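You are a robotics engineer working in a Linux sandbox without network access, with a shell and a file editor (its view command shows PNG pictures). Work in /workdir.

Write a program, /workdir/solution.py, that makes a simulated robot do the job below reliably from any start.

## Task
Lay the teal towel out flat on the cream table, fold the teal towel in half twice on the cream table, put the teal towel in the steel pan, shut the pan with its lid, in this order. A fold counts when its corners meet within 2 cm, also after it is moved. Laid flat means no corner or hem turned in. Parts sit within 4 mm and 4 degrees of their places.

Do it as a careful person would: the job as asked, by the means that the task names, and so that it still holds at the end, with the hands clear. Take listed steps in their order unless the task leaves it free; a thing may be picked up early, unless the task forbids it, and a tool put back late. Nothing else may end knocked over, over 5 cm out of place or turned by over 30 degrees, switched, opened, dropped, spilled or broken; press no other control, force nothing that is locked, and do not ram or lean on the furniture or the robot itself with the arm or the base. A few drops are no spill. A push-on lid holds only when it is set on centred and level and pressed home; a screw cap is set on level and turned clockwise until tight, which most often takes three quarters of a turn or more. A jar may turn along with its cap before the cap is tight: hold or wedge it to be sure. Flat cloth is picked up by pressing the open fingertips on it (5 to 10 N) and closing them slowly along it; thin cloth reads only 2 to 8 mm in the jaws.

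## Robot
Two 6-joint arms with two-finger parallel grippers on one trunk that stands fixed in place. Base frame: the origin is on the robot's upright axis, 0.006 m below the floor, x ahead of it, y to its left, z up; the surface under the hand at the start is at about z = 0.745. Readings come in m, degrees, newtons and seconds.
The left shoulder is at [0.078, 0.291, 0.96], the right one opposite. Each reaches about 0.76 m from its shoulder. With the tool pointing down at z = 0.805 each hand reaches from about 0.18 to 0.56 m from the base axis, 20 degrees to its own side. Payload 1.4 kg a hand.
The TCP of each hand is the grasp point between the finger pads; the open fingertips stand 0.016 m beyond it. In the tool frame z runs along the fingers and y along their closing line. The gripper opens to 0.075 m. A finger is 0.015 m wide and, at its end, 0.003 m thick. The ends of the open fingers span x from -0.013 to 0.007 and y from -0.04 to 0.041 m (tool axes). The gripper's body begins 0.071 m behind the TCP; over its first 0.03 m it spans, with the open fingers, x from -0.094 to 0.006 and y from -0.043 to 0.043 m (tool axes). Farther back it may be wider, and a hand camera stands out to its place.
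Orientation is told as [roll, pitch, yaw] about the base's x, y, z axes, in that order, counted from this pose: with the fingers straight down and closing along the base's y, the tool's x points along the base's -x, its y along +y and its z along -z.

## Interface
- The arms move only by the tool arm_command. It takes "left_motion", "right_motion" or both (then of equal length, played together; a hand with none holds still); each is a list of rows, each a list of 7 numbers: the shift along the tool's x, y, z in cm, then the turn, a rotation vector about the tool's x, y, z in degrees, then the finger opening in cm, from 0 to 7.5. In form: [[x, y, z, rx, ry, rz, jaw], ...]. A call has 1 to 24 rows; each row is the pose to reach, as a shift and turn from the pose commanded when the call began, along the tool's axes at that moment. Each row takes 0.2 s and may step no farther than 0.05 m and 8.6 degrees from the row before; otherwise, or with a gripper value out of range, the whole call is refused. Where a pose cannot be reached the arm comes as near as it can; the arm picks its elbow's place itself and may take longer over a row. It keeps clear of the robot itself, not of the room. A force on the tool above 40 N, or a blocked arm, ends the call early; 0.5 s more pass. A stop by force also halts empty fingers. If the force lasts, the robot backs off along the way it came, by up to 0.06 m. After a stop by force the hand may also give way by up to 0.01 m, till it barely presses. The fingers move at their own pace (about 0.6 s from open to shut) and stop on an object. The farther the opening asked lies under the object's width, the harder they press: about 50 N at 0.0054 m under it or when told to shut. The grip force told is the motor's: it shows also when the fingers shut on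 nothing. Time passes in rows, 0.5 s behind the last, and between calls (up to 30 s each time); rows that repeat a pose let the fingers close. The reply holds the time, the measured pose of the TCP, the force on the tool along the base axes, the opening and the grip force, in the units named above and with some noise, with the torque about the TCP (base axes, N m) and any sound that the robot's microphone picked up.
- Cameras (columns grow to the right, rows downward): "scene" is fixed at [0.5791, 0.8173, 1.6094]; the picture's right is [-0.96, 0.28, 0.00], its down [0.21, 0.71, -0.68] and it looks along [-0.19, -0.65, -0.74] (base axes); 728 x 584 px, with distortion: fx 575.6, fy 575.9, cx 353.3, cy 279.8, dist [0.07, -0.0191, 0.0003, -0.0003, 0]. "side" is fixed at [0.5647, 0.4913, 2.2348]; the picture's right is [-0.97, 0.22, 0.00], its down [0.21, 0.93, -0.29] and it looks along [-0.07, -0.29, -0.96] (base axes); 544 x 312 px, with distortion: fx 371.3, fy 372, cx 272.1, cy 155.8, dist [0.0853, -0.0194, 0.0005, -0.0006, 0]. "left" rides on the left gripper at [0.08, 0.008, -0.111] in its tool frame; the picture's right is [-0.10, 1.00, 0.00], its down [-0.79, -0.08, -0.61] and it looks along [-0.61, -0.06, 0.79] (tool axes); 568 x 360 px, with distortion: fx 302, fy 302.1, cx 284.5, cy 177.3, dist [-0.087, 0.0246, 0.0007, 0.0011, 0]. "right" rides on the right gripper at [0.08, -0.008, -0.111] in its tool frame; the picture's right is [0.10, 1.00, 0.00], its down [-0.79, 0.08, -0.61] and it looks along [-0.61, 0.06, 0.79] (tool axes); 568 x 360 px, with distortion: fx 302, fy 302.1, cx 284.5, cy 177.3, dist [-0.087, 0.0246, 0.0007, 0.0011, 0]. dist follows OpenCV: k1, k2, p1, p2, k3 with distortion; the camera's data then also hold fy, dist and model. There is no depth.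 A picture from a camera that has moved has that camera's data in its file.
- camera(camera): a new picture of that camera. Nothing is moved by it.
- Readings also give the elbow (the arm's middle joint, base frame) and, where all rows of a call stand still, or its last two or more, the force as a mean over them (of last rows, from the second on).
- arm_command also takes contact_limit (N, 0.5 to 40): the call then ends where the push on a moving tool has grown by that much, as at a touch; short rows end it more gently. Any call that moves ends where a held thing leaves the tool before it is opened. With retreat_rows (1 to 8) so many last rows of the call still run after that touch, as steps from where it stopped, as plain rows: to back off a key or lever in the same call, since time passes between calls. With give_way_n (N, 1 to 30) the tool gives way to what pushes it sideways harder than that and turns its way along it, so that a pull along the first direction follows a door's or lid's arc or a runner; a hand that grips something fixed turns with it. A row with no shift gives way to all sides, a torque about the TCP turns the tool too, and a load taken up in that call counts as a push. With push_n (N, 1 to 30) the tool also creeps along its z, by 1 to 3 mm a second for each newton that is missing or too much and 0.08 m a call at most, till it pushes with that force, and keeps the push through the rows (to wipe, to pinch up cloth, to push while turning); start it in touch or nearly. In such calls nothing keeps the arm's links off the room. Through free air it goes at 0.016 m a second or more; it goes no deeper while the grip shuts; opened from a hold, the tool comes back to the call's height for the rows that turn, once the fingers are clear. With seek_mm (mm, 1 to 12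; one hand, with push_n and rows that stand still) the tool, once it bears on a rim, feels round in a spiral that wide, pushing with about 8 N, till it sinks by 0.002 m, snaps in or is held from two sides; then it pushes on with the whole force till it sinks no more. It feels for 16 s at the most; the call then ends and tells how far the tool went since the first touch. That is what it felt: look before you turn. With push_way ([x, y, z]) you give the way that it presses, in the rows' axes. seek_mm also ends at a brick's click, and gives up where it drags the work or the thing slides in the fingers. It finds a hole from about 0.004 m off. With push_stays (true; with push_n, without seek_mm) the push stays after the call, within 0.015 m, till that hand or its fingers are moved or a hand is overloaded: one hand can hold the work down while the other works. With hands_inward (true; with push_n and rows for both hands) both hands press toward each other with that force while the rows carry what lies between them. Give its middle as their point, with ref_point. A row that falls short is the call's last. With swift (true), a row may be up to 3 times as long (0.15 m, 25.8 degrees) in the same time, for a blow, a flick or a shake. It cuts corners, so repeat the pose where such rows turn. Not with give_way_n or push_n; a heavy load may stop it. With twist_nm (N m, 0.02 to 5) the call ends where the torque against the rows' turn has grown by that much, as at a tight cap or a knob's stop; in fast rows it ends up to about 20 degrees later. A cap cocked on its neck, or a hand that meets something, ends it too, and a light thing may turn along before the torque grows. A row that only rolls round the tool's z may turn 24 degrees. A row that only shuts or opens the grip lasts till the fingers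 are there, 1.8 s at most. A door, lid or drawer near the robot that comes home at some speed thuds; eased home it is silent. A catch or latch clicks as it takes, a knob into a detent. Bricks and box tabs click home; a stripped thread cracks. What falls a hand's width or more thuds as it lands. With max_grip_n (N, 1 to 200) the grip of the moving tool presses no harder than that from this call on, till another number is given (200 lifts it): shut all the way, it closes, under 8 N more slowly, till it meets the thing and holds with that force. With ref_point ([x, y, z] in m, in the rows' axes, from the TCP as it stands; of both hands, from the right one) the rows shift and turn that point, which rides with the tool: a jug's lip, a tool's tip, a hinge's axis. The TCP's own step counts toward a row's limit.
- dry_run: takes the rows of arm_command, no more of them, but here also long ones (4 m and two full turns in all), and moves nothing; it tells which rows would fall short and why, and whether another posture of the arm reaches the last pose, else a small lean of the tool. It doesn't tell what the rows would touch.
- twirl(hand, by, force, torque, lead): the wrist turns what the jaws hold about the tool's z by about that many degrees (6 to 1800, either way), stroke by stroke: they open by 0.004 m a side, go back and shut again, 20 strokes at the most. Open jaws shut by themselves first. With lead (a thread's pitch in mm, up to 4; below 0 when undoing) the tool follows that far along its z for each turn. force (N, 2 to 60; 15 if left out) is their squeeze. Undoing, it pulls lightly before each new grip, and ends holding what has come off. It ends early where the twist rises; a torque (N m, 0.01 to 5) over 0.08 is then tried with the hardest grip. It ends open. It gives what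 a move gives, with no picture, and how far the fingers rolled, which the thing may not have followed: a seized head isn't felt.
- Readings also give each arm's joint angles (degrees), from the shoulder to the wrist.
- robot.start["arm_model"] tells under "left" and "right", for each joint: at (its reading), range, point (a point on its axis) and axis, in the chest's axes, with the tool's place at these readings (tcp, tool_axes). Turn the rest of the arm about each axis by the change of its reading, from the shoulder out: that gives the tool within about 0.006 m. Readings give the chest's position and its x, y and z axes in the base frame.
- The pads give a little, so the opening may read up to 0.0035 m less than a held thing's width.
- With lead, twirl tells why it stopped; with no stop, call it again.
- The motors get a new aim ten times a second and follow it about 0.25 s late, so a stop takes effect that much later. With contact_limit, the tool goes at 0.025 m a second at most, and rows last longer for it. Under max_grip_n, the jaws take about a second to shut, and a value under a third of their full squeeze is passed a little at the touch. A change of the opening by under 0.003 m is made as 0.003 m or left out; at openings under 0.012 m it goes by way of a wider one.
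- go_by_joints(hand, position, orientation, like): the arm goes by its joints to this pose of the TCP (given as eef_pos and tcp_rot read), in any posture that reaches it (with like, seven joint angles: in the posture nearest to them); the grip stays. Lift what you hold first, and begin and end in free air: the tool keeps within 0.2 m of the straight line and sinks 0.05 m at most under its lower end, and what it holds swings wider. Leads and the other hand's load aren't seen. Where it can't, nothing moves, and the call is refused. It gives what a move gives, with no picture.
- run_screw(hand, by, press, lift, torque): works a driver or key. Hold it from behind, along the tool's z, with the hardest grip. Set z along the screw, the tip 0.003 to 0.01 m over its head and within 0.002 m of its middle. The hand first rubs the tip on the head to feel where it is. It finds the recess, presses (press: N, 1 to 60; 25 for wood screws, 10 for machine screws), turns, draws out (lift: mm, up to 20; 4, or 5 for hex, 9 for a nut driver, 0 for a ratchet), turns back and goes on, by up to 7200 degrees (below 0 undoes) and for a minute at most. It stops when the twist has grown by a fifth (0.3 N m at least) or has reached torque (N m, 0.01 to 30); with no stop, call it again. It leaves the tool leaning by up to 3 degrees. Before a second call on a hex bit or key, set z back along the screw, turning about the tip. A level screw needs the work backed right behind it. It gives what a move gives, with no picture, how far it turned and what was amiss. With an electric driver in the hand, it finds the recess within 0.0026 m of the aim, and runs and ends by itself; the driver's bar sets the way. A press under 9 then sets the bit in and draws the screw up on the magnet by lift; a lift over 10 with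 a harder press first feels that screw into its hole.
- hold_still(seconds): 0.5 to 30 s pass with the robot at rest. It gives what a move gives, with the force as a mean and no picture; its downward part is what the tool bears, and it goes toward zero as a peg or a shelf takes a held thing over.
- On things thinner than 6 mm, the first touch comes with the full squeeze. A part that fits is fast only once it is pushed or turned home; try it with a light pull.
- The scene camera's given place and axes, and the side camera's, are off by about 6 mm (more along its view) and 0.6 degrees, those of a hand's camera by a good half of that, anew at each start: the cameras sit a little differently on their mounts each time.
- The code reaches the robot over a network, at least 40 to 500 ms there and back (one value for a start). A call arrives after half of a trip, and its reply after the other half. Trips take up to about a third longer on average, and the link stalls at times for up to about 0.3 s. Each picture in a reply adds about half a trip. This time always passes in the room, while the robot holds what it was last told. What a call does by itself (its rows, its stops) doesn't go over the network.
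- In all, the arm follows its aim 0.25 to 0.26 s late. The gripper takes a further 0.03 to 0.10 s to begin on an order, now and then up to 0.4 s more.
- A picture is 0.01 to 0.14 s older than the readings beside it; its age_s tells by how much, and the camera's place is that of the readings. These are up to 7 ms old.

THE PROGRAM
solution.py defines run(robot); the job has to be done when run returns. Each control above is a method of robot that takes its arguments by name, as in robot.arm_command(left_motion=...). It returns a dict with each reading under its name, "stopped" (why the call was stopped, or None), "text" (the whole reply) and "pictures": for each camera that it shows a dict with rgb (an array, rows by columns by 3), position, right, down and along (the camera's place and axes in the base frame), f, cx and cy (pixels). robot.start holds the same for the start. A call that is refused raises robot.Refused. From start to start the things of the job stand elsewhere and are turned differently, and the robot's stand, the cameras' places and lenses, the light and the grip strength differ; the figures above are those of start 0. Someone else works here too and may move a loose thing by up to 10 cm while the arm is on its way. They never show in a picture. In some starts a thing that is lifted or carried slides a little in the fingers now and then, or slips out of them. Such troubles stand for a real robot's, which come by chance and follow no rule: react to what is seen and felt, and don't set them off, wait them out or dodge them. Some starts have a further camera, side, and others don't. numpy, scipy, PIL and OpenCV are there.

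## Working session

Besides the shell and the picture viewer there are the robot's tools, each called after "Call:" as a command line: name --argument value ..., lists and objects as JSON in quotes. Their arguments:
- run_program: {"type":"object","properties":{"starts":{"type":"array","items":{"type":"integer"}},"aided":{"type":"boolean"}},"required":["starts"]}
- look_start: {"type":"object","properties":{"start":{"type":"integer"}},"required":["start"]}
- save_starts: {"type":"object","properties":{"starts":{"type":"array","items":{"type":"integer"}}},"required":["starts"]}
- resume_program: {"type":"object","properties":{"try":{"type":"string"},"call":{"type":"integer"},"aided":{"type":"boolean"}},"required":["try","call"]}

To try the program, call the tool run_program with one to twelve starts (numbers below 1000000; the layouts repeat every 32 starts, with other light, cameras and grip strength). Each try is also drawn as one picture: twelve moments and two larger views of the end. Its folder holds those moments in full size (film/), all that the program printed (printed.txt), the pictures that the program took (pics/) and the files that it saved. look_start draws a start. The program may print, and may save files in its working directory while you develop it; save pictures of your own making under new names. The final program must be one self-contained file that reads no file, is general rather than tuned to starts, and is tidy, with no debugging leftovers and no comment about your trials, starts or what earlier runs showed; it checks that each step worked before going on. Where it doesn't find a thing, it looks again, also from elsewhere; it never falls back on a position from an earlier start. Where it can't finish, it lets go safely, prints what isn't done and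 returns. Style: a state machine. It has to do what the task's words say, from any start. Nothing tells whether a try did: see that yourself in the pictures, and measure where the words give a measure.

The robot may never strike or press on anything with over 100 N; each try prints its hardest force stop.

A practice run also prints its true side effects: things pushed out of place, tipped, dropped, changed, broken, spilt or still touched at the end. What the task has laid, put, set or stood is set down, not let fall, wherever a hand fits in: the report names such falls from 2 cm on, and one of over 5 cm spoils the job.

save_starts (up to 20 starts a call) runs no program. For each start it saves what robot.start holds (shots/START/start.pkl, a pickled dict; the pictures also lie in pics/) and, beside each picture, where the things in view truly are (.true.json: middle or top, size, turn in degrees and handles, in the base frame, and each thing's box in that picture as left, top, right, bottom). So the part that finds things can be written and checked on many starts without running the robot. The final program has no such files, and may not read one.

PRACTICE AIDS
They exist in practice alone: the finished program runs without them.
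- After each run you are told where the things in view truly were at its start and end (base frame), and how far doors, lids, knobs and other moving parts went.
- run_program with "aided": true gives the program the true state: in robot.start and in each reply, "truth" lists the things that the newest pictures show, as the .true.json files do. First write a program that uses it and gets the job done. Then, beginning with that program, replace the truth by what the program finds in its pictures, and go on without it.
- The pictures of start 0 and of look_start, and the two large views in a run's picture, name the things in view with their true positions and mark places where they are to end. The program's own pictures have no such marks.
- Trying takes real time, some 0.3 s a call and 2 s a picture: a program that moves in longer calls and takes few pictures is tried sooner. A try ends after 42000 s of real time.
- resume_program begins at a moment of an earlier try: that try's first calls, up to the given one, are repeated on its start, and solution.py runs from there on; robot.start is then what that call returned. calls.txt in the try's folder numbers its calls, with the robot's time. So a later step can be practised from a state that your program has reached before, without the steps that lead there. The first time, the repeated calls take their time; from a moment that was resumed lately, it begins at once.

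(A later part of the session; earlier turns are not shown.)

```bash
cd /workdir && cat src/75_lid.py; sed -n 296,306p src/80_job.py; cat dev/var.py dev/job.py
```

```text
# ---------------------------------------------------------------- handling the lid

@dataclass
class LidMove:
    """One hand takes the lid by its knob with this grip and sets it down at the goal."""
    cost: float
    hand: str
    grip: Pose
    goal: Pose


class Lid:
    """Moving the lid about the table and onto the pan."""

    KNOB_HEIGHT, LIP_HEIGHT, LOW, HIGH = 0.032, 0.008, 0.023, 0.085
    KNOB_WIDTHS = (0.022, 0.036)

    def __init__(self, body, scene, hands):
        self.body, self.scene, self.hands = body, scene, hands
        self.held = None        # the lid's pose in the hand
        self.taken_from = None  # where it lay when it was picked up

    def knob_pose(self, place, yaw, lean):
        return Pose(place.p + UP * self.KNOB_HEIGHT, tool_axes(place.yaw + yaw * DEG, lean * DEG))

    def grips(self, place):
        """How awkward each grip (hand, yaw on the lid, lean; in degrees) is that can be made at a place."""
        found = {}
        for hand, yaw, lean in itertools.product(HANDS, range(0, 360, 15), range(0, 49, 8)):
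            pose = self.knob_pose(place, yaw, lean)
            if (all(self.body.reaches(hand, pose.shifted(UP * rise), 5 * DEG) for rise in (-0.01, 0.04))
                    and self.scene.gap_to_things(pose, JAW_OPEN, ["pan"]) > 0.008):
                sway, roll = np.abs(posture_for(hand, pose)[4:])
                found[hand, yaw, lean] = lean * DEG + 0.5 * sway + 0.1 * roll
        return found

    def plan(self, place, goal, here, there):
        """The easiest move between two places with these grips; a half turn of the lid makes no difference."""
        moves = [(cost + there[hand, (yaw + flip) % 360, lean] + 0.1 * abs(wrap(goal.yaw + flip * DEG - place.yaw)),
                  hand, yaw, lean, flip)
                 for (hand, yaw, lean), cost in here.items() for flip in (0, 180) if (hand, (yaw + flip) % 360, lean) in there]
        if not moves:
            return None
        cost, hand, yaw, lean, flip = min(moves)
        return LidMove(cost, hand, self.knob_pose(place, yaw, lean), level_pose(goal.p, goal.p[2], goal.yaw + flip * DEG))

    def plan_parking(self, site, towel):
        """A move that takes the lid away from the site; None if it is as well placed as it can be."""
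        scene, lid = self.scene, self.scene.places["lid"]
        centre, size, angle = cv2.minAreaRect((1000 * towel.cells).astype(np.float32))
        heap = (level_pose(np.array(centre) / 1000, 0, angle * DEG), np.array(size) / 2000)

        def costs(centres, twist):
            rim = centres[:, None] + border((0, 0), lid.yaw + twist, OUTER_HALF)
            to_site, to_edge = outside(site, TOWEL_HALF, rim).min(axis=1), -outside(scene.table, TABLE_HALF, rim).max(axis=1)
            lacks = [(4, 0.025 - to_site), (1, 0.11 - to_site), (1.5, 0.015 - to_edge), (10, -0.04 - to_edge),
                     (0.05, length(centres - lid.p[:2])), (0.3, length(centres - SHOULDER["left"][:2]) - 0.43)]
            free = np.minimum(outside(*heap, rim), outside(scene.places["pan"], OUTER_HALF, rim)).min(axis=1) > 0.01
            return sum(weight * np.maximum(lack, 0) for weight, lack in lacks) + 0.02 * abs(twist), free

        grid = plan_grid(SHOULDER["left"], 0, 0.64, 0.015).reshape(-1, 2)
        grid = grid[(length(grid - SHOULDER["left"][:2]) < 0.62) & (outside(scene.table, TABLE_HALF, grid) < -0.07)]
        options = []
        for twist in np.arange(-90, 90, 7.5) * DEG:
            cost, free = costs(grid, twist)
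            options += [(value, *point, twist) for value, point in zip(cost[free], grid[free])]
        as_it_is, here = costs(lid.p[None, :2], 0.0)[0][0], self.grips(lid)
        for cost, x, y, twist in sorted(options)[:160:4]:
            if cost > as_it_is - 0.035:
                break
            goal = level_pose((x, y), scene.table_z, lid.yaw + twist)
            move = self.plan(lid, goal, here, self.grips(goal))
            if move:
                return move
        return None

    def seat(self):
        """Where the lid is when it shuts the pan."""
        return self.scene.places["pan"].shifted(UP * (FRAMES["pan"].height - self.LIP_HEIGHT))

    def plan_to_pan(self):
        lid = self.scene.places["lid"]
        return self.plan(lid, self.seat(), self.grips(lid), self.grips(self.seat()))

    def plan_relay(self):
        """A move to between the hands, which leaves the lid turned as the next move wants it."""
        scene, lid, seat = self.scene, self.scene.places["lid"], self.seat()
        centres = plan_grid((0.45, 0.05), 0, 0.3, 0.01).reshape(-1, 2)
        here, on_pan = self.grips(lid), self.grips(seat)
        options = []
        for yaw in seat.yaw + np.arange(0, 180, 15) * DEG:
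            rim = centres[:, None] + border((0, 0), yaw, OUTER_HALF)
            free = centres[(outside(seat, OUTER_HALF, centres) > 0.21) & (centres[:, 0] > 0.36)
                           & (outside(scene.table, TABLE_HALF, rim).max(axis=1) < 0)]
            goal = level_pose(free[length(free - [0.3, -0.02]).argmin()], scene.table_z, yaw)
            there = self.grips(goal)
            first, second = self.plan(lid, goal, here, there), self.plan(goal, seat, there, on_pan)
            if first:
                options.append((first.cost + 3 * (second.cost if second else 10), first))
        if not options:
            raise StepFailed("the lid is out of reach")
        return min(options, key=lambda option: option[0])[1]

    def look_from_above(self, hand, grip, name, place):
        """A thing's place as seen from just above a grip on it, where the arm errs as it will at the grip."""
        body, known = self.body, self.scene.places[name]
        above = body.reaching_pose(hand, grip.to_base(TIP) + UP * 0.1, grip.axes)
        body.travel({hand: posture_for(hand, above), OTHER[hand]: rest_posture(OTHER[hand], 40 * DEG)}, JAW_OPEN)
        if not self.scene.locate(name, [body.look(hand)]):
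            self.scene.find(name)
            body.go_to(hand, above)
        seen = self.scene.places[name]
        if length(seen.p - known.p) > 0.02:
            raise StepFailed(f"the {name} has been moved")
        return level_pose(seen.p, place.p[2], place.yaw + wrap(seen.yaw - place.yaw, np.pi))

    def grasp(self, hand, grip):
        body = self.body
        body.sink(hand, grip, 0.065, (0.045, 0.025, 0.01, 0.0))
        body.play({hand: [(None, 0.035), (None, 0.0), (None, 0.0)]}, max_grip_n=50)
        if not self.KNOB_WIDTHS[0] < body.opening(hand) < self.KNOB_WIDTHS[1]:
            self.release(hand)
            raise StepFailed("the fingers missed the lid's knob")

    def take(self, move):
        """Grip the knob and lift the lid a little."""
        body, hand, known = self.body, move.hand, self.scene.places["lid"]
        lid = self.look_from_above(hand, move.grip, "lid", known)
        self.grasp(hand, move.grip.shifted(lid.p - known.p))
        self.held, self.taken_from = body.pose(hand).inverse() @ lid, lid
        self.held.p[1] = 0.0
        self.hands.guide({hand: [body.aimed_pose(hand).shifted(UP * self.LOW)]}, 0.3)

    def check_hold(self, hand):
        """See by the hand's camera whether the lid has turned in the fingers."""
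        picture, pose = self.body.look(hand), self.body.pose(hand)
        guess = pose @ self.held
        fits = [refine_place([picture], "lid", guess @ level_pose((0, 0), 0, twist * DEG), (14, 8, 4, 3), free=True)
                for twist in (0, -7, 7)]
        place, share = max(fits, key=lambda fit: fit[1])
        dbg_lid("in_hand", place, share, guess)
        if share > self.scene.LIKELY:
            self.held = self.held @ level_pose((0, 0), 0, wrap(place.yaw - guess.yaw))

    def swing(self, hand, goal, height):
        """Carry the lid level to over the goal, at that height over the table."""
        body, grip = self.body, self.held.inverse()
        start = body.aimed_pose(hand) @ self.held
        ends = [posture_for(hand, place @ grip) for place in (start, goal)]
        rough = (ends[1][0] - ends[1][5]) - (ends[0][0] - ends[0][5])
        twist = rough + wrap(goal.yaw - start.yaw - rough)
        poses = []
        for share in np.linspace(0, 1, 12):
            pose = level_pose(start.p + share * (goal.p - start.p), self.scene.table_z + height, start.yaw + share * twist) @ grip
            outward = unit(at_height(pose.p - SHOULDER[hand], 0))
            detours = (pose.shifted(outward * way) for way in sorted(np.arange(-0.1, 0.2, 0.01), key=abs))
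            poses.append(next((p for p in detours if body.reaches(hand, p)), pose))
        self.hands.guide({hand: poses}, 0.5)

    def release(self, hand):
        self.open_gently(hand)
        self.rise(hand)

    def open_gently(self, hand):
        self.body.play({hand: [(None, self.body.opening(hand) + 0.006), (None, 0.06), (None, 0.06)]})

    def rise(self, hand):
        for way in (0.05, 0.06):
            pose = self.body.aimed_pose(hand)
            self.body.move({hand: [(self.body.reaching_pose(hand, pose.to_base(TIP) + UP * way, pose.axes), None)]}, 0.4)

    def set_down(self, hand, goal, height):
        self.swing(hand, goal, height)
        self.scene.places["lid"] = goal
        self.body.play({hand: [(goal.shifted(-0.003 * UP) @ self.held.inverse(), None)]}, 0.15)
        self.release(hand)

    def shift(self, move):
        """Move the lid to another place on the table."""
        self.take(move)
        self.set_down(move.hand, move.goal, self.LOW)

    def put_back(self, hand):
        if self.held is not None:
            self.set_down(hand, self.taken_from, self.HIGH)

    def lies_on_table(self):
        """Whether the lid is seen beside the pan, near its last place."""
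        scene, centre = self.scene, self.scene.places["lid"].p
        if not scene.locate("lid", [scene.view(scene.nearer_hand(centre), centre, 0.45)]):
            return False
        lid = scene.places["lid"]
        return outside(scene.places["pan"], OUTER_HALF, border(lid.p, lid.yaw, OUTER_HALF)).min() > -0.01

    def knob_over_pan(self):
        """The knob's place if the lid lies on the pan or leans on it, else None."""
        pan = self.scene.places["pan"]
        pictures = self.scene.tour("right", [(self.seat().p, 3)]) + [self.scene.view("right", pan.p, 0.45)]
        knob = find_knob(pictures, pan.p, pan.p[2] + np.arange(0.03, 0.115, 0.005))
        return knob if knob is not None and knob[2] > pan.p[2] + 0.048 else None

    def take_off(self, knob, spot):
        """Take a lid that lies askew to this spot of the table, which sets it level."""
        body, hand = self.body, "right"
        grip = body.reaching_pose(hand, knob - 0.018 * UP, tool_axes(bearing(knob - SHOULDER[hand])))
        body.go_to(hand, grip.shifted(0.1 * UP), JAW_OPEN)
        self.grasp(hand, grip)
        self.held, self.taken_from = None, None
        high = self.scene.table_z + 0.15
        self.hands.carry({hand: [at_height(knob, high), at_height(spot, high), at_height(spot, self.scene.table_z + 0.014)]}, 0.3)
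        self.scene.places["lid"] = level_pose(spot, self.scene.table_z, 0)
        self.release(hand)

    def bear_down(self, hand, force, strokes):
        """Push the lid down through strokes (x, y, twist); gives the height at which it ends."""
        pose = self.body.aimed_pose(hand)
        rows = [(pose @ self.held @ level_pose((x, y), 0, twist) @ self.held.inverse(), None) for x, y, twist in strokes]
        self.body.play({hand: rows}, 0.1, push_n=force, push_way=(-pose.axes[2]).tolist())
        if not self.body.holds(hand):
            raise StepFailed("the lid slipped out of the fingers")
        return self.body.pose(hand).p[2]

    def rest(self, hand, place):
        """Set the lid on the pan's rim, over that place; gives the height at which it rests."""
        self.body.sink(hand, place @ self.held.inverse(), None, self.LIP_HEIGHT + np.array([0.012, 0.004, -0.004]))
        return self.bear_down(hand, 3, [(0, 0, 0)] * 7)

    def slide_home(self, hand, seat, way, on_rim):
        """From short of its seat, rub the lid sideways until its lip sinks between the long walls; then slide it along."""
        self.hands.ease_off(hand, on_rim + 0.012)
        sunk = on_rim - self.rest(hand, seat @ level_pose((0, -way * 0.016), 0, 0))
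        for beat in (3, 4, 5, 6):
            if sunk < 0.003 or beat == 3:
                sunk = on_rim - self.bear_down(hand, 3, [((0.011 + 0.002 * beat) * np.sin(phase), 0, beat * DEG * np.sin(beat * phase))
                                                         for phase in np.arange(1, 17) * np.pi / 8])
                dbg_rel("rub", sunk, seat)
        deep_steps = 0
        for step in range(12):
            if deep_steps < 4:
                sunk = on_rim - self.bear_down(hand, 3, [(0.002 * (-1) ** step, way * 0.002, 0), (0, way * 0.004, 0)])
                deep_steps += sunk > 0.0063
        dbg_rel("slid", sunk, seat)
        strain = (self.body.aimed_pose(hand).p - self.body.pose(hand).p) @ seat.axes
        self.bear_down(hand, 15, [(*-strain[:2], 0)] * 6)
        self.bear_down(hand, 3, [(0, 0, 0)] * 6)

    def feel_glass(self, hand, grip):
        """Let go of the knob and press the fingertips on the glass around it; gives the height at which they stop.

        With the knob in the fingers, the play in the joints blurs this height too much.
        """
        body, jaw = self.body, 0.06
        self.open_gently(hand)
        self.hands.ease_off(hand, grip.p[2] + 0.03, jaw)
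        body.sink(hand, grip, jaw, (0.04, 0.02, 0.008, -0.004))
        body.play({hand: [(None, jaw)] * 12}, push_n=8, push_way=(-grip.axes[2]).tolist())
        height = body.pose(hand).p[2]
        self.hands.ease_off(hand, grip.p[2] + 0.045, jaw)
        return height

    def shut(self, move):
        """Rest the lid askew on the pan to feel its height there, then work it in until it is lower by its lip."""
        body, hand = self.body, move.hand
        seat = self.look_from_above(hand, move.goal @ self.scene.places["lid"].inverse() @ move.grip, "pan", move.goal)
        self.take(move)
        if self.scene.has_moved("pan"):
            raise StepFailed("the pan has been moved")
        self.swing(hand, seat, self.HIGH)
        askew = max((seat @ level_pose((0, 0), 0, twist * DEG) for twist in (-12, 12)),
                    key=lambda place: slack(posture_for(hand, place @ self.held.inverse())))
        on_rim, probe = self.rest(hand, askew), seat @ self.held.inverse()
        grip = Pose(body.pose(hand).p, (askew @ self.held.inverse()).axes)
        glass = self.feel_glass(hand, Pose(at_height(grip.p, probe.p[2] + self.LIP_HEIGHT), probe.axes))
        dbg_rel("glass", glass - self.scene.table_z, seat)
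        for way in (1, -1, 1, -1):
            self.grasp(hand, grip)
            self.check_hold(hand)
            self.slide_home(hand, seat, way, on_rim)
            grip = Pose(at_height(body.pose(hand).p, probe.p[2]), (seat @ self.held.inverse()).axes)
            sunk = glass - self.feel_glass(hand, Pose(grip.p, probe.axes))
            dbg_rel("felt", sunk, seat)
            if 0.006 < sunk < 0.012:
                self.rise(hand)
                return
        self.grasp(hand, grip)
        raise StepFailed("the lid didn't sink into the pan")

        def contrast(hand):
            way = unit(ends[OTHER[hand]] - SIDE[hand] * 0.03 * along - tips[hand])
            return sum(hem_contrast(p, site.p[2] + 1.5 * CLOTH, tips[hand] + 0.14 * way, tips[hand] + 0.24 * way) for p in pictures)

        hand = max(HANDS, key=contrast)
        dbg("contrast", np.array([contrast(h) for h in HANDS], float))
        self.hands.let_go({hand: site.axes @ [0, SIDE[hand] * 0.03, 0.1]})
        self.hands.pinch_tip(hand, tips[hand], outs[hand])
        self.hems = [-1]
        return State.LAY_OUT
MAX_T=1700
def after(job,name,nxt):
    global MAX_T
    if name=='fold_once' and ROBOT.t<1600: MAX_T=max(MAX_T,ROBOT.t+500)
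    if nxt is State.FETCH_LID and not job.stowed: MAX_T=max(MAX_T,ROBOT.t+350)
    if nxt is State.GRAB and ROBOT.t>1350: MAX_T=0
    return nxt

# ======== job harness
import io as _io
JOB=None
def dbg(*a): print('    ',ROBOT.n,*[np.round(x,4).tolist() if isinstance(x,(np.ndarray,float)) else x for x in a])
def mm(v): return np.round(np.asarray(v,float)*1000).astype(int).tolist()
def true_corners(): return np.array(TRUTH['towel']['own_corners']) if 'towel' in TRUTH else np.zeros((4,3))
def truth_line():
    if 'towel' not in TRUTH: return ''
    c=true_corners()-UP*JOB.scene.table_z;d=length(c[:,None,:2]-c[None,:,:2])
    if d.max()<.08: JOB.z4=c[:,2];k=np.argsort(c[:,2]);return f"GAP {d.max()*1000:.0f} {mm(c[k]-np.r_[c[:,:2].mean(0),0])} at {mm(c[:,:2].mean(0))}"
    if max(d[1,2],d[0,3])<.06: return f"gaps {mm((c[1]-c[2])*np.sign(c[1,2]-c[2,2]))} {mm((c[0]-c[3])*np.sign(c[0,2]-c[3,2]))} at {mm(c[[1,0]])}"
    return f"open {TRUTH['towel']['lies_open']} {mm(c)}"
def err(name,place):
    if name not in TRUTH: return f"{name} {mm(place.p)} {place.yaw/DEG:.1f}"
    T=TRUTH[name];c=np.array(T.get('centre') or T['top']);h={'lid':.02,'pan':.03,'table':0}[name]
    return f"{name} err {mm(place.to_base([0,0,h])-c)} {wrap(place.yaw/DEG-T['yaw']-90*(name=='table'),180):.1f}"
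def dbg_lid(tag,place,share,guess): dbg(tag,err('lid',place),f"tilt {np.arccos(min(1,place.axes[2,2]))/DEG:.1f}/{TRUTH.get('lid',{}).get('tilt')} share {share:.2f} z {mm(place.p[2]-JOB.scene.table_z)} guess",err('lid',guess))
def dbg_shape(s): dbg('shape',mm(s.centre),f'yaw {s.yaw/DEG:.0f} area {s.outline.area:.3f}','size',mm(s.size),'w',mm(s.widths),'l',mm(s.lengths),'ang',[round(a/DEG) for a in s.angles.values()],'rag',mm(s.raggedness),'|',truth_line())
def dbg_end(tag,grip,place):
    o=f"o{JOB.body.opening(grip.hand)*1000:.1f}"
    if 'towel' not in TRUTH: return dbg(tag,o)
    ROBOT.camera(camera=grip.hand);c=place.from_base(true_corners())*[1,grip.end,1];c=c[np.argsort(c[:,2])];d=c-np.r_[c[:,:2].mean(0),0]
    dbg(tag,o,f"GAP {spread(d[:,:2])*1000:.0f}",mm(d),*([mm(place.from_base(np.array(TRUTH['towel']['corners']))*[1,grip.end,1]),mm(TRUTH['towel']['top_z']-place.p[2])] if tag=='off' else []))
def dbg_final():
    if 'lid' in TRUTH: L,P=TRUTH['lid'],TRUTH['pan'];dbg('LID',mm(np.array(L['centre'])-P['centre']),wrap(L['yaw']-P['yaw'],180),'tilt',L['tilt'],truth_line())
class _P(_pk.Pickler):
    def persistent_id(s,o):
        if o is ROBOT: return 'ROBOT'
        if isinstance(o,type) and globals().get(o.__name__) is o and o.__module__==Job.__module__: return o.__name__
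class _U(_pk.Unpickler):
    def persistent_load(s,k): return globals()[k]
def snapshot(job):
    import zlib
    for p in job.body.lenses.values(): p.rgb=p.hidden=None
    f=_io.BytesIO();o=job.shape and job.shape.outline
    if o: keep=o.grid,o.mask;o.grid=o.mask=None
    _P(f).dump(job)
    if o: o.grid,o.mask=keep
    with open('snaps.pkl','ab') as g: _pk.dump((ROBOT.n,zlib.compress(f.getvalue())),g)
def _wrap(name):
    fn=getattr(Job,name)
    def go(self):
        if name in globals().get('STOP_AT',()) or ROBOT.t>globals().get('MAX_T',1500): print(ROBOT.n,'stop at',name);snapshot(self);return State.DONE
        snapshot(self);print(ROBOT.n,f't{ROBOT.t:.0f}',name.upper(),[round(self.body.opening(h)*1000,1) for h in HANDS if self.body.jaw[h]<.002] or '')
        try: nxt=fn(self)
        except StepFailed as e:
            print('   FAILED at',ROBOT.n,' < '.join(f'{f.name}:{f.lineno}' for f in _tb.extract_tb(e.__traceback__)[:0:-1]));raise
        if 'after' in globals(): nxt=after(self,name,nxt)
        if name=='calibrate': dbg(*[err(n,p) for n,p in self.scene.places.items()],err('table',self.scene.table))
        if name=='clear_site': dbg('site',mm(self.site.p[:2]),round(self.site.yaw/DEG),'lid gap',mm(outside(self.site,TOWEL_HALF,border(self.scene.places['lid'].p,self.scene.places['lid'].yaw,OUTER_HALF)).min()))
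        if name in('grab','take_tail','take_flap','take_hem','unfold') and 'towel' in TRUTH:
            ROBOT.camera(camera='scene');dbg('held',*[(h[0],int(length(true_corners()-self.body.tip(h)).argmin()),mm(length(true_corners()-self.body.tip(h)).min())) for h in HANDS if self.body.holds(h)])
        return nxt
    setattr(Job,name,go)
_loc=Scene.locate
def _locate(self,name,pictures):
    old=self.places[name];ok=_loc(self,name,pictures);share=refine_place(pictures,name,self.places[name],(2,))[1];moved=length(old.p-self.places[name].p)
    if self.table is None: return ok
    if not ok or share<.7 or moved>.008 or pictures[0].name!='scene': dbg('locate',pictures[0].name,ok,f'{share:.2f} moved',mm(moved),err(name,self.places[name]))
    return ok
Scene.locate=_locate
@logged
def run(robot):
    global JOB
    for s in State:
        if hasattr(Job,s.name.lower()): _wrap(s.name.lower())
    if 'SNAP' in globals():
        import zlib
        JOB=_U(_io.BytesIO(zlib.decompress(SNAP))).load();JOB.body.wait(.5)
        if 'tweak' in globals(): tweak(JOB)
    else: JOB=Job(robot)
    JOB.run()

def dbg_rel(tag,v,seat):
    if 'lid' not in TRUTH: return dbg(tag,v)
    ROBOT.camera(camera='right');L,P=TRUTH['lid'],TRUTH['pan'];d=np.array(L['centre'])-P['centre']
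    dbg(tag,v,f"{mm(d@seat.axes)} {wrap(L['yaw']-P['yaw'],180):.0f} t{L['tilt']}")

def dbg_held(hand,out):
    if 'towel' not in TRUTH: return dbg('held2',JOB.body.opening(hand))
    c=true_corners()-JOB.body.tip(hand);ax=JOB.body.pose(hand).axes;k=np.argsort(length(c))
    if length(c[k[2]])>.1: k=k[:2];JOB.two=k[np.argsort(-c[k]@ax[:,2])]
    dbg('held2',f"o{JOB.body.opening(hand)*1000:.1f}",mm(-c[JOB.two]@ax))


def dbg_pair(corner,out,side,a,low):
    t=''
    if 'towel' in TRUTH:
        c=true_corners();c=c[np.argsort(length(c[:,:2]-corner))[:2]];c=c[np.argsort(c[:,2])][:,:2]-corner;t=mm(np.c_[c@side,c@out])
    dbg('pair',mm(a),low if low is None else mm(low),t)
def dbg_stack(v,shape,end,notch,low,crease):
    t=''
    if 'towel' in TRUTH:
        c=true_corners();c=c[np.argsort(c[:,2])][:,:2];d=c-c[:2].mean(0);t=f"true {mm(spread(c))} {mm(np.c_[d@shape.across,end*d@shape.along])}"
    dbg('stack',f"{mm(v)}n{mm(notch)}l{'-' if low is None else mm(low)}c{mm(crease)}",t)

def VARIANT(k=1): return round(abs(ROBOT.start['left_eef_pos'][0])*1e4)//k%2
```

```bash
cd /workdir && cat dev/ed.py dev/load.py dev/t104.py; sed -n 278,296p src/80_job.py
```

```text
import glob
def F(k): return glob.glob(f'/workdir/src/{k}_*.py')[0] if isinstance(k,int) or k=='00' else '/workdir/'+k
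def sub(f,a,b,n=1):
    f=F(f);s=open(f).read();assert a in s,(f,a);open(f,'w').write(s.replace(a,b,n))
def put(f,head,new):
    """replace the def/class that starts with head by new"""
    f=F(f);L=open(f).read().split('\n');k=[i for i,l in enumerate(L) if l.lstrip().startswith(head)];assert len(k)==1,(head,k);i=k[0];ind=len(L[i])-len(L[i].lstrip());j=i+1
    while j<len(L) and (not L[j].strip() or len(L[j])-len(L[j].lstrip())>ind): j+=1
    while not L[j-1].strip(): j-=1
    open(f,'w').write('\n'.join(L[:i]+new.strip('\n').split('\n')+L[j:]) if new else '\n'.join(L[:i-1]+L[j:]))
def add(f,new): open(F(f),'a').write(new)
import glob,pickle,json,sys,time
sys.path.insert(0,'/workdir/dev')
from mont import mont
for f in sorted(glob.glob('/workdir/src/*.py')): exec(compile(open(f).read(),f,'exec'))
np.set_printoptions(precision=3,suppress=True,linewidth=200)
SHOTS=sorted(int(f.split('/')[-1]) for f in glob.glob('/workdir/shots/*'))
def shot(s):
    d=pickle.load(open(f'/workdir/shots/{s}/start.pkl','rb'))
    t=json.load(open(f'/workdir/shots/{s}/pics/000_scene.true.json'))['things']
    return d,{x['name'].split()[-1]:x for x in t}
def rpose(d,h): return Pose(np.array(d[h+'_eef_pos']),Rotation.from_euler('xyz',d[h+'_tcp_rot'],degrees=True).as_matrix()@TOOL_DOWN)
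def calls(run):
    out=[]
    with open(f'/workdir/runs/{run}/calls.pkl','rb') as f:
        while True:
            try: out.append(pickle.load(f))
            except EOFError: return out
def decode(r):
    r=dict(r);r['pictures']={k:dict(v,rgb=cv2.imdecode(v['rgb'],1)) for k,v in r['pictures'].items()};return r
class Replay:
    class Refused(Exception):pass
    def __init__(s,run):
        s.c=calls(run);s.n=0;s.truth={};s.start=s.get(0)
    def get(s,n):
        r=decode(s.c[n][2])
        for x in r.get('truth') or []: s.truth[x['name'].split()[-1]]=x
        return r
    def __getattr__(s,name):
        def call(**kw):
            s.n+=1;assert s.c[s.n][0]==name,(s.n,name);return s.get(s.n)
        return call
def picture_at(R,b,n):
    k=n
    while 'left_eef_pos' not in R.c[k][2]:k-=1
    b.readings=R.c[k][2];R.n=n-1;p=b.look(R.c[n][1]['camera']);p.n=n;p.readings=b.readings;return p
import io,zlib,os,re
def snaps(run):
    out={}
    with open(f'/workdir/runs/{run}/snaps.pkl','rb') as f:
        while True:
            try:n,b=pickle.load(f);out[n]=b
            except EOFError:return out
class _U(pickle.Unpickler):
    def persistent_load(s,k): return s.R if k=='ROBOT' else globals()[k]
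def job_at(run,n,R=None):
    S=snaps(run);k=max(x for x in S if x<=n);u=_U(io.BytesIO(zlib.decompress(S[k])));u.R=R or Replay(run);u.R.n=k;return u.load(),u.R
def runs(k): return [os.path.basename(d) for d in sorted(glob.glob(f'/workdir/runs/{k}_*'))]
def logs(run,word): return [int(m.group(1)) for m in re.finditer(r'^ *(\d+) (?:t\d+ )?'+word,open(f'/workdir/runs/{run}/log.txt').read(),re.M)]
def pics(R,b,lo,hi): return [picture_at(R,b,n) for n in range(lo,hi+1) if R.c[n][0]=='camera']
dbg=dbg_lid=dbg_shape=dbg_end=lambda *a:None
exec(open('/workdir/dev/load.py').read())
job,R=job_at('115_start78',329);B,H,S=job.bundle,job.hands,job.scene
grip=list(B.grips('left',job.end,job.laid))[0]
for a in (-60,-45,-30,-15,0):
    o=[]
    for d in np.arange(.05,.3,.04):
        goal=grip.dragged(job.laid,d,a*DEG);rim=border(goal.p,goal.yaw,TOWEL_HALF/2)
        o.append(f"e{-outside(S.table,TABLE_HALF,rim).max()*1e3:.0f}"+'F'*bool(H.fits('left',grip.pose(goal),JAW_OPEN))+'P'*bool(B.plan(B.grips('right',job.end,goal))))
    print(a,*o)
far=level_pose((3,3),.74,0);S.places=dict(lid=far,pan=far)
for rel in (0,20,40,60,90):
    o=[]
    for lean in (0,12,24,32,40,48):
        ok=[r for r in np.arange(.08,.7,.01) if H.fits('right',tip_pose(at_height(SHOULDER['right'][:2]+r*heading(.0),S.table_z),tool_axes(rel*DEG,lean*DEG)),.045)]
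        o.append(f"{lean}:{min(ok):.2f}-{max(ok):.2f}" if ok else '-')
    print(rel,*o)
for y in (-.3,-.1,.1,.2): print(y,[ (lambda ok:round(min(ok),2) if ok else None)([x for x in np.arange(.15,.5,.01) if any(H.fits('right',tip_pose([x,y,S.table_z],tool_axes(yaw*DEG,l*DEG)),.045) for l in range(-32,41,8))]) for yaw in (0,45,90)])
ims=[]
for s in (9,205,52,213,25):
    d,t=shot(s);T=t['table'];table=level_pose(np.array(T.get('top') or T['centre']),.74,(T['yaw']+90)*DEG);pan=level_pose(np.array(t['pan']['centre']),.74,t['pan']['yaw']*DEG);lid=level_pose(np.array(t['lid']['centre']),.74,t['lid']['yaw']*DEG);site=choose_site(table,pan)
    im=np.full((400,600,3),255,np.uint8);px=lambda p:np.round(np.c_[300-300*p[:,1],340-300*p[:,0]]).astype(np.int32)
    for P,Hf,c in ((table,TABLE_HALF,(0,0,0)),(pan,OUTER_HALF,(120,120,120)),(lid,OUTER_HALF,(255,100,0)),(site,TOWEL_HALF,(0,160,0)),(level_pose((.04,0),0,0),np.array([.122,.452]),(0,0,255))): cv2.polylines(im,[px(P.to_base(at_height(np.array([(1,1),(1,-1),(-1,-1),(-1,1)])*Hf,0)))],True,c)
    for h in HANDS:
        for r in (.47,.58): cv2.circle(im,tuple(px(SHOULDER[h][None])[0].tolist()),int(300*r),(200,160,200))
    cv2.putText(im,f"{s} {np.round(site.p[:2],2)} {site.yaw/DEG:.0f}",(5,15),0,.5,(0,0,0));ims.append(im)
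ims.append(ims[0]*0);cv2.imwrite('dev/t.png',np.vstack([np.hstack(ims[:3]),np.hstack(ims[3:])]))
            return State.HAND_OVER
        raise StepFailed("the hands don't get hold of opposite corners")

    def take_flap(self):
        """Lay the towel down along its diagonal, and move one hand to the corner of the half that lies on top."""
        body, site = self.body, self.site
        span = length(body.tip("left") - body.tip("right"))
        self.hands.carry(self.both((-0.13, 0.25, span), (-0.03, 0.18, span), (0.14, 0.04, span)))
        pictures = [body.look(name) for name in HANDS + ("scene",)]
        outline, ends = self.outline(pictures, CLOTH), {hand: body.tip(hand)[:2] for hand in HANDS}
        along = unit(ends["left"] - ends["right"])
        outs = {hand: unit(leftward(along) + SIDE[hand] * 0.25 * along) for hand in HANDS}
        tips = {hand: sum(ends.values()) / 2 + 0.185 * leftward(along) + SIDE[hand] * 0.097 * along for hand in HANDS}
        for hand in HANDS:
            with suppress(StepFailed):
                corner = outline.corner(outs[hand], tips[hand], 0.08)
                if np.all(length(outline.cut_off - corner) > 0.012):
                    tips[hand] = corner
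```

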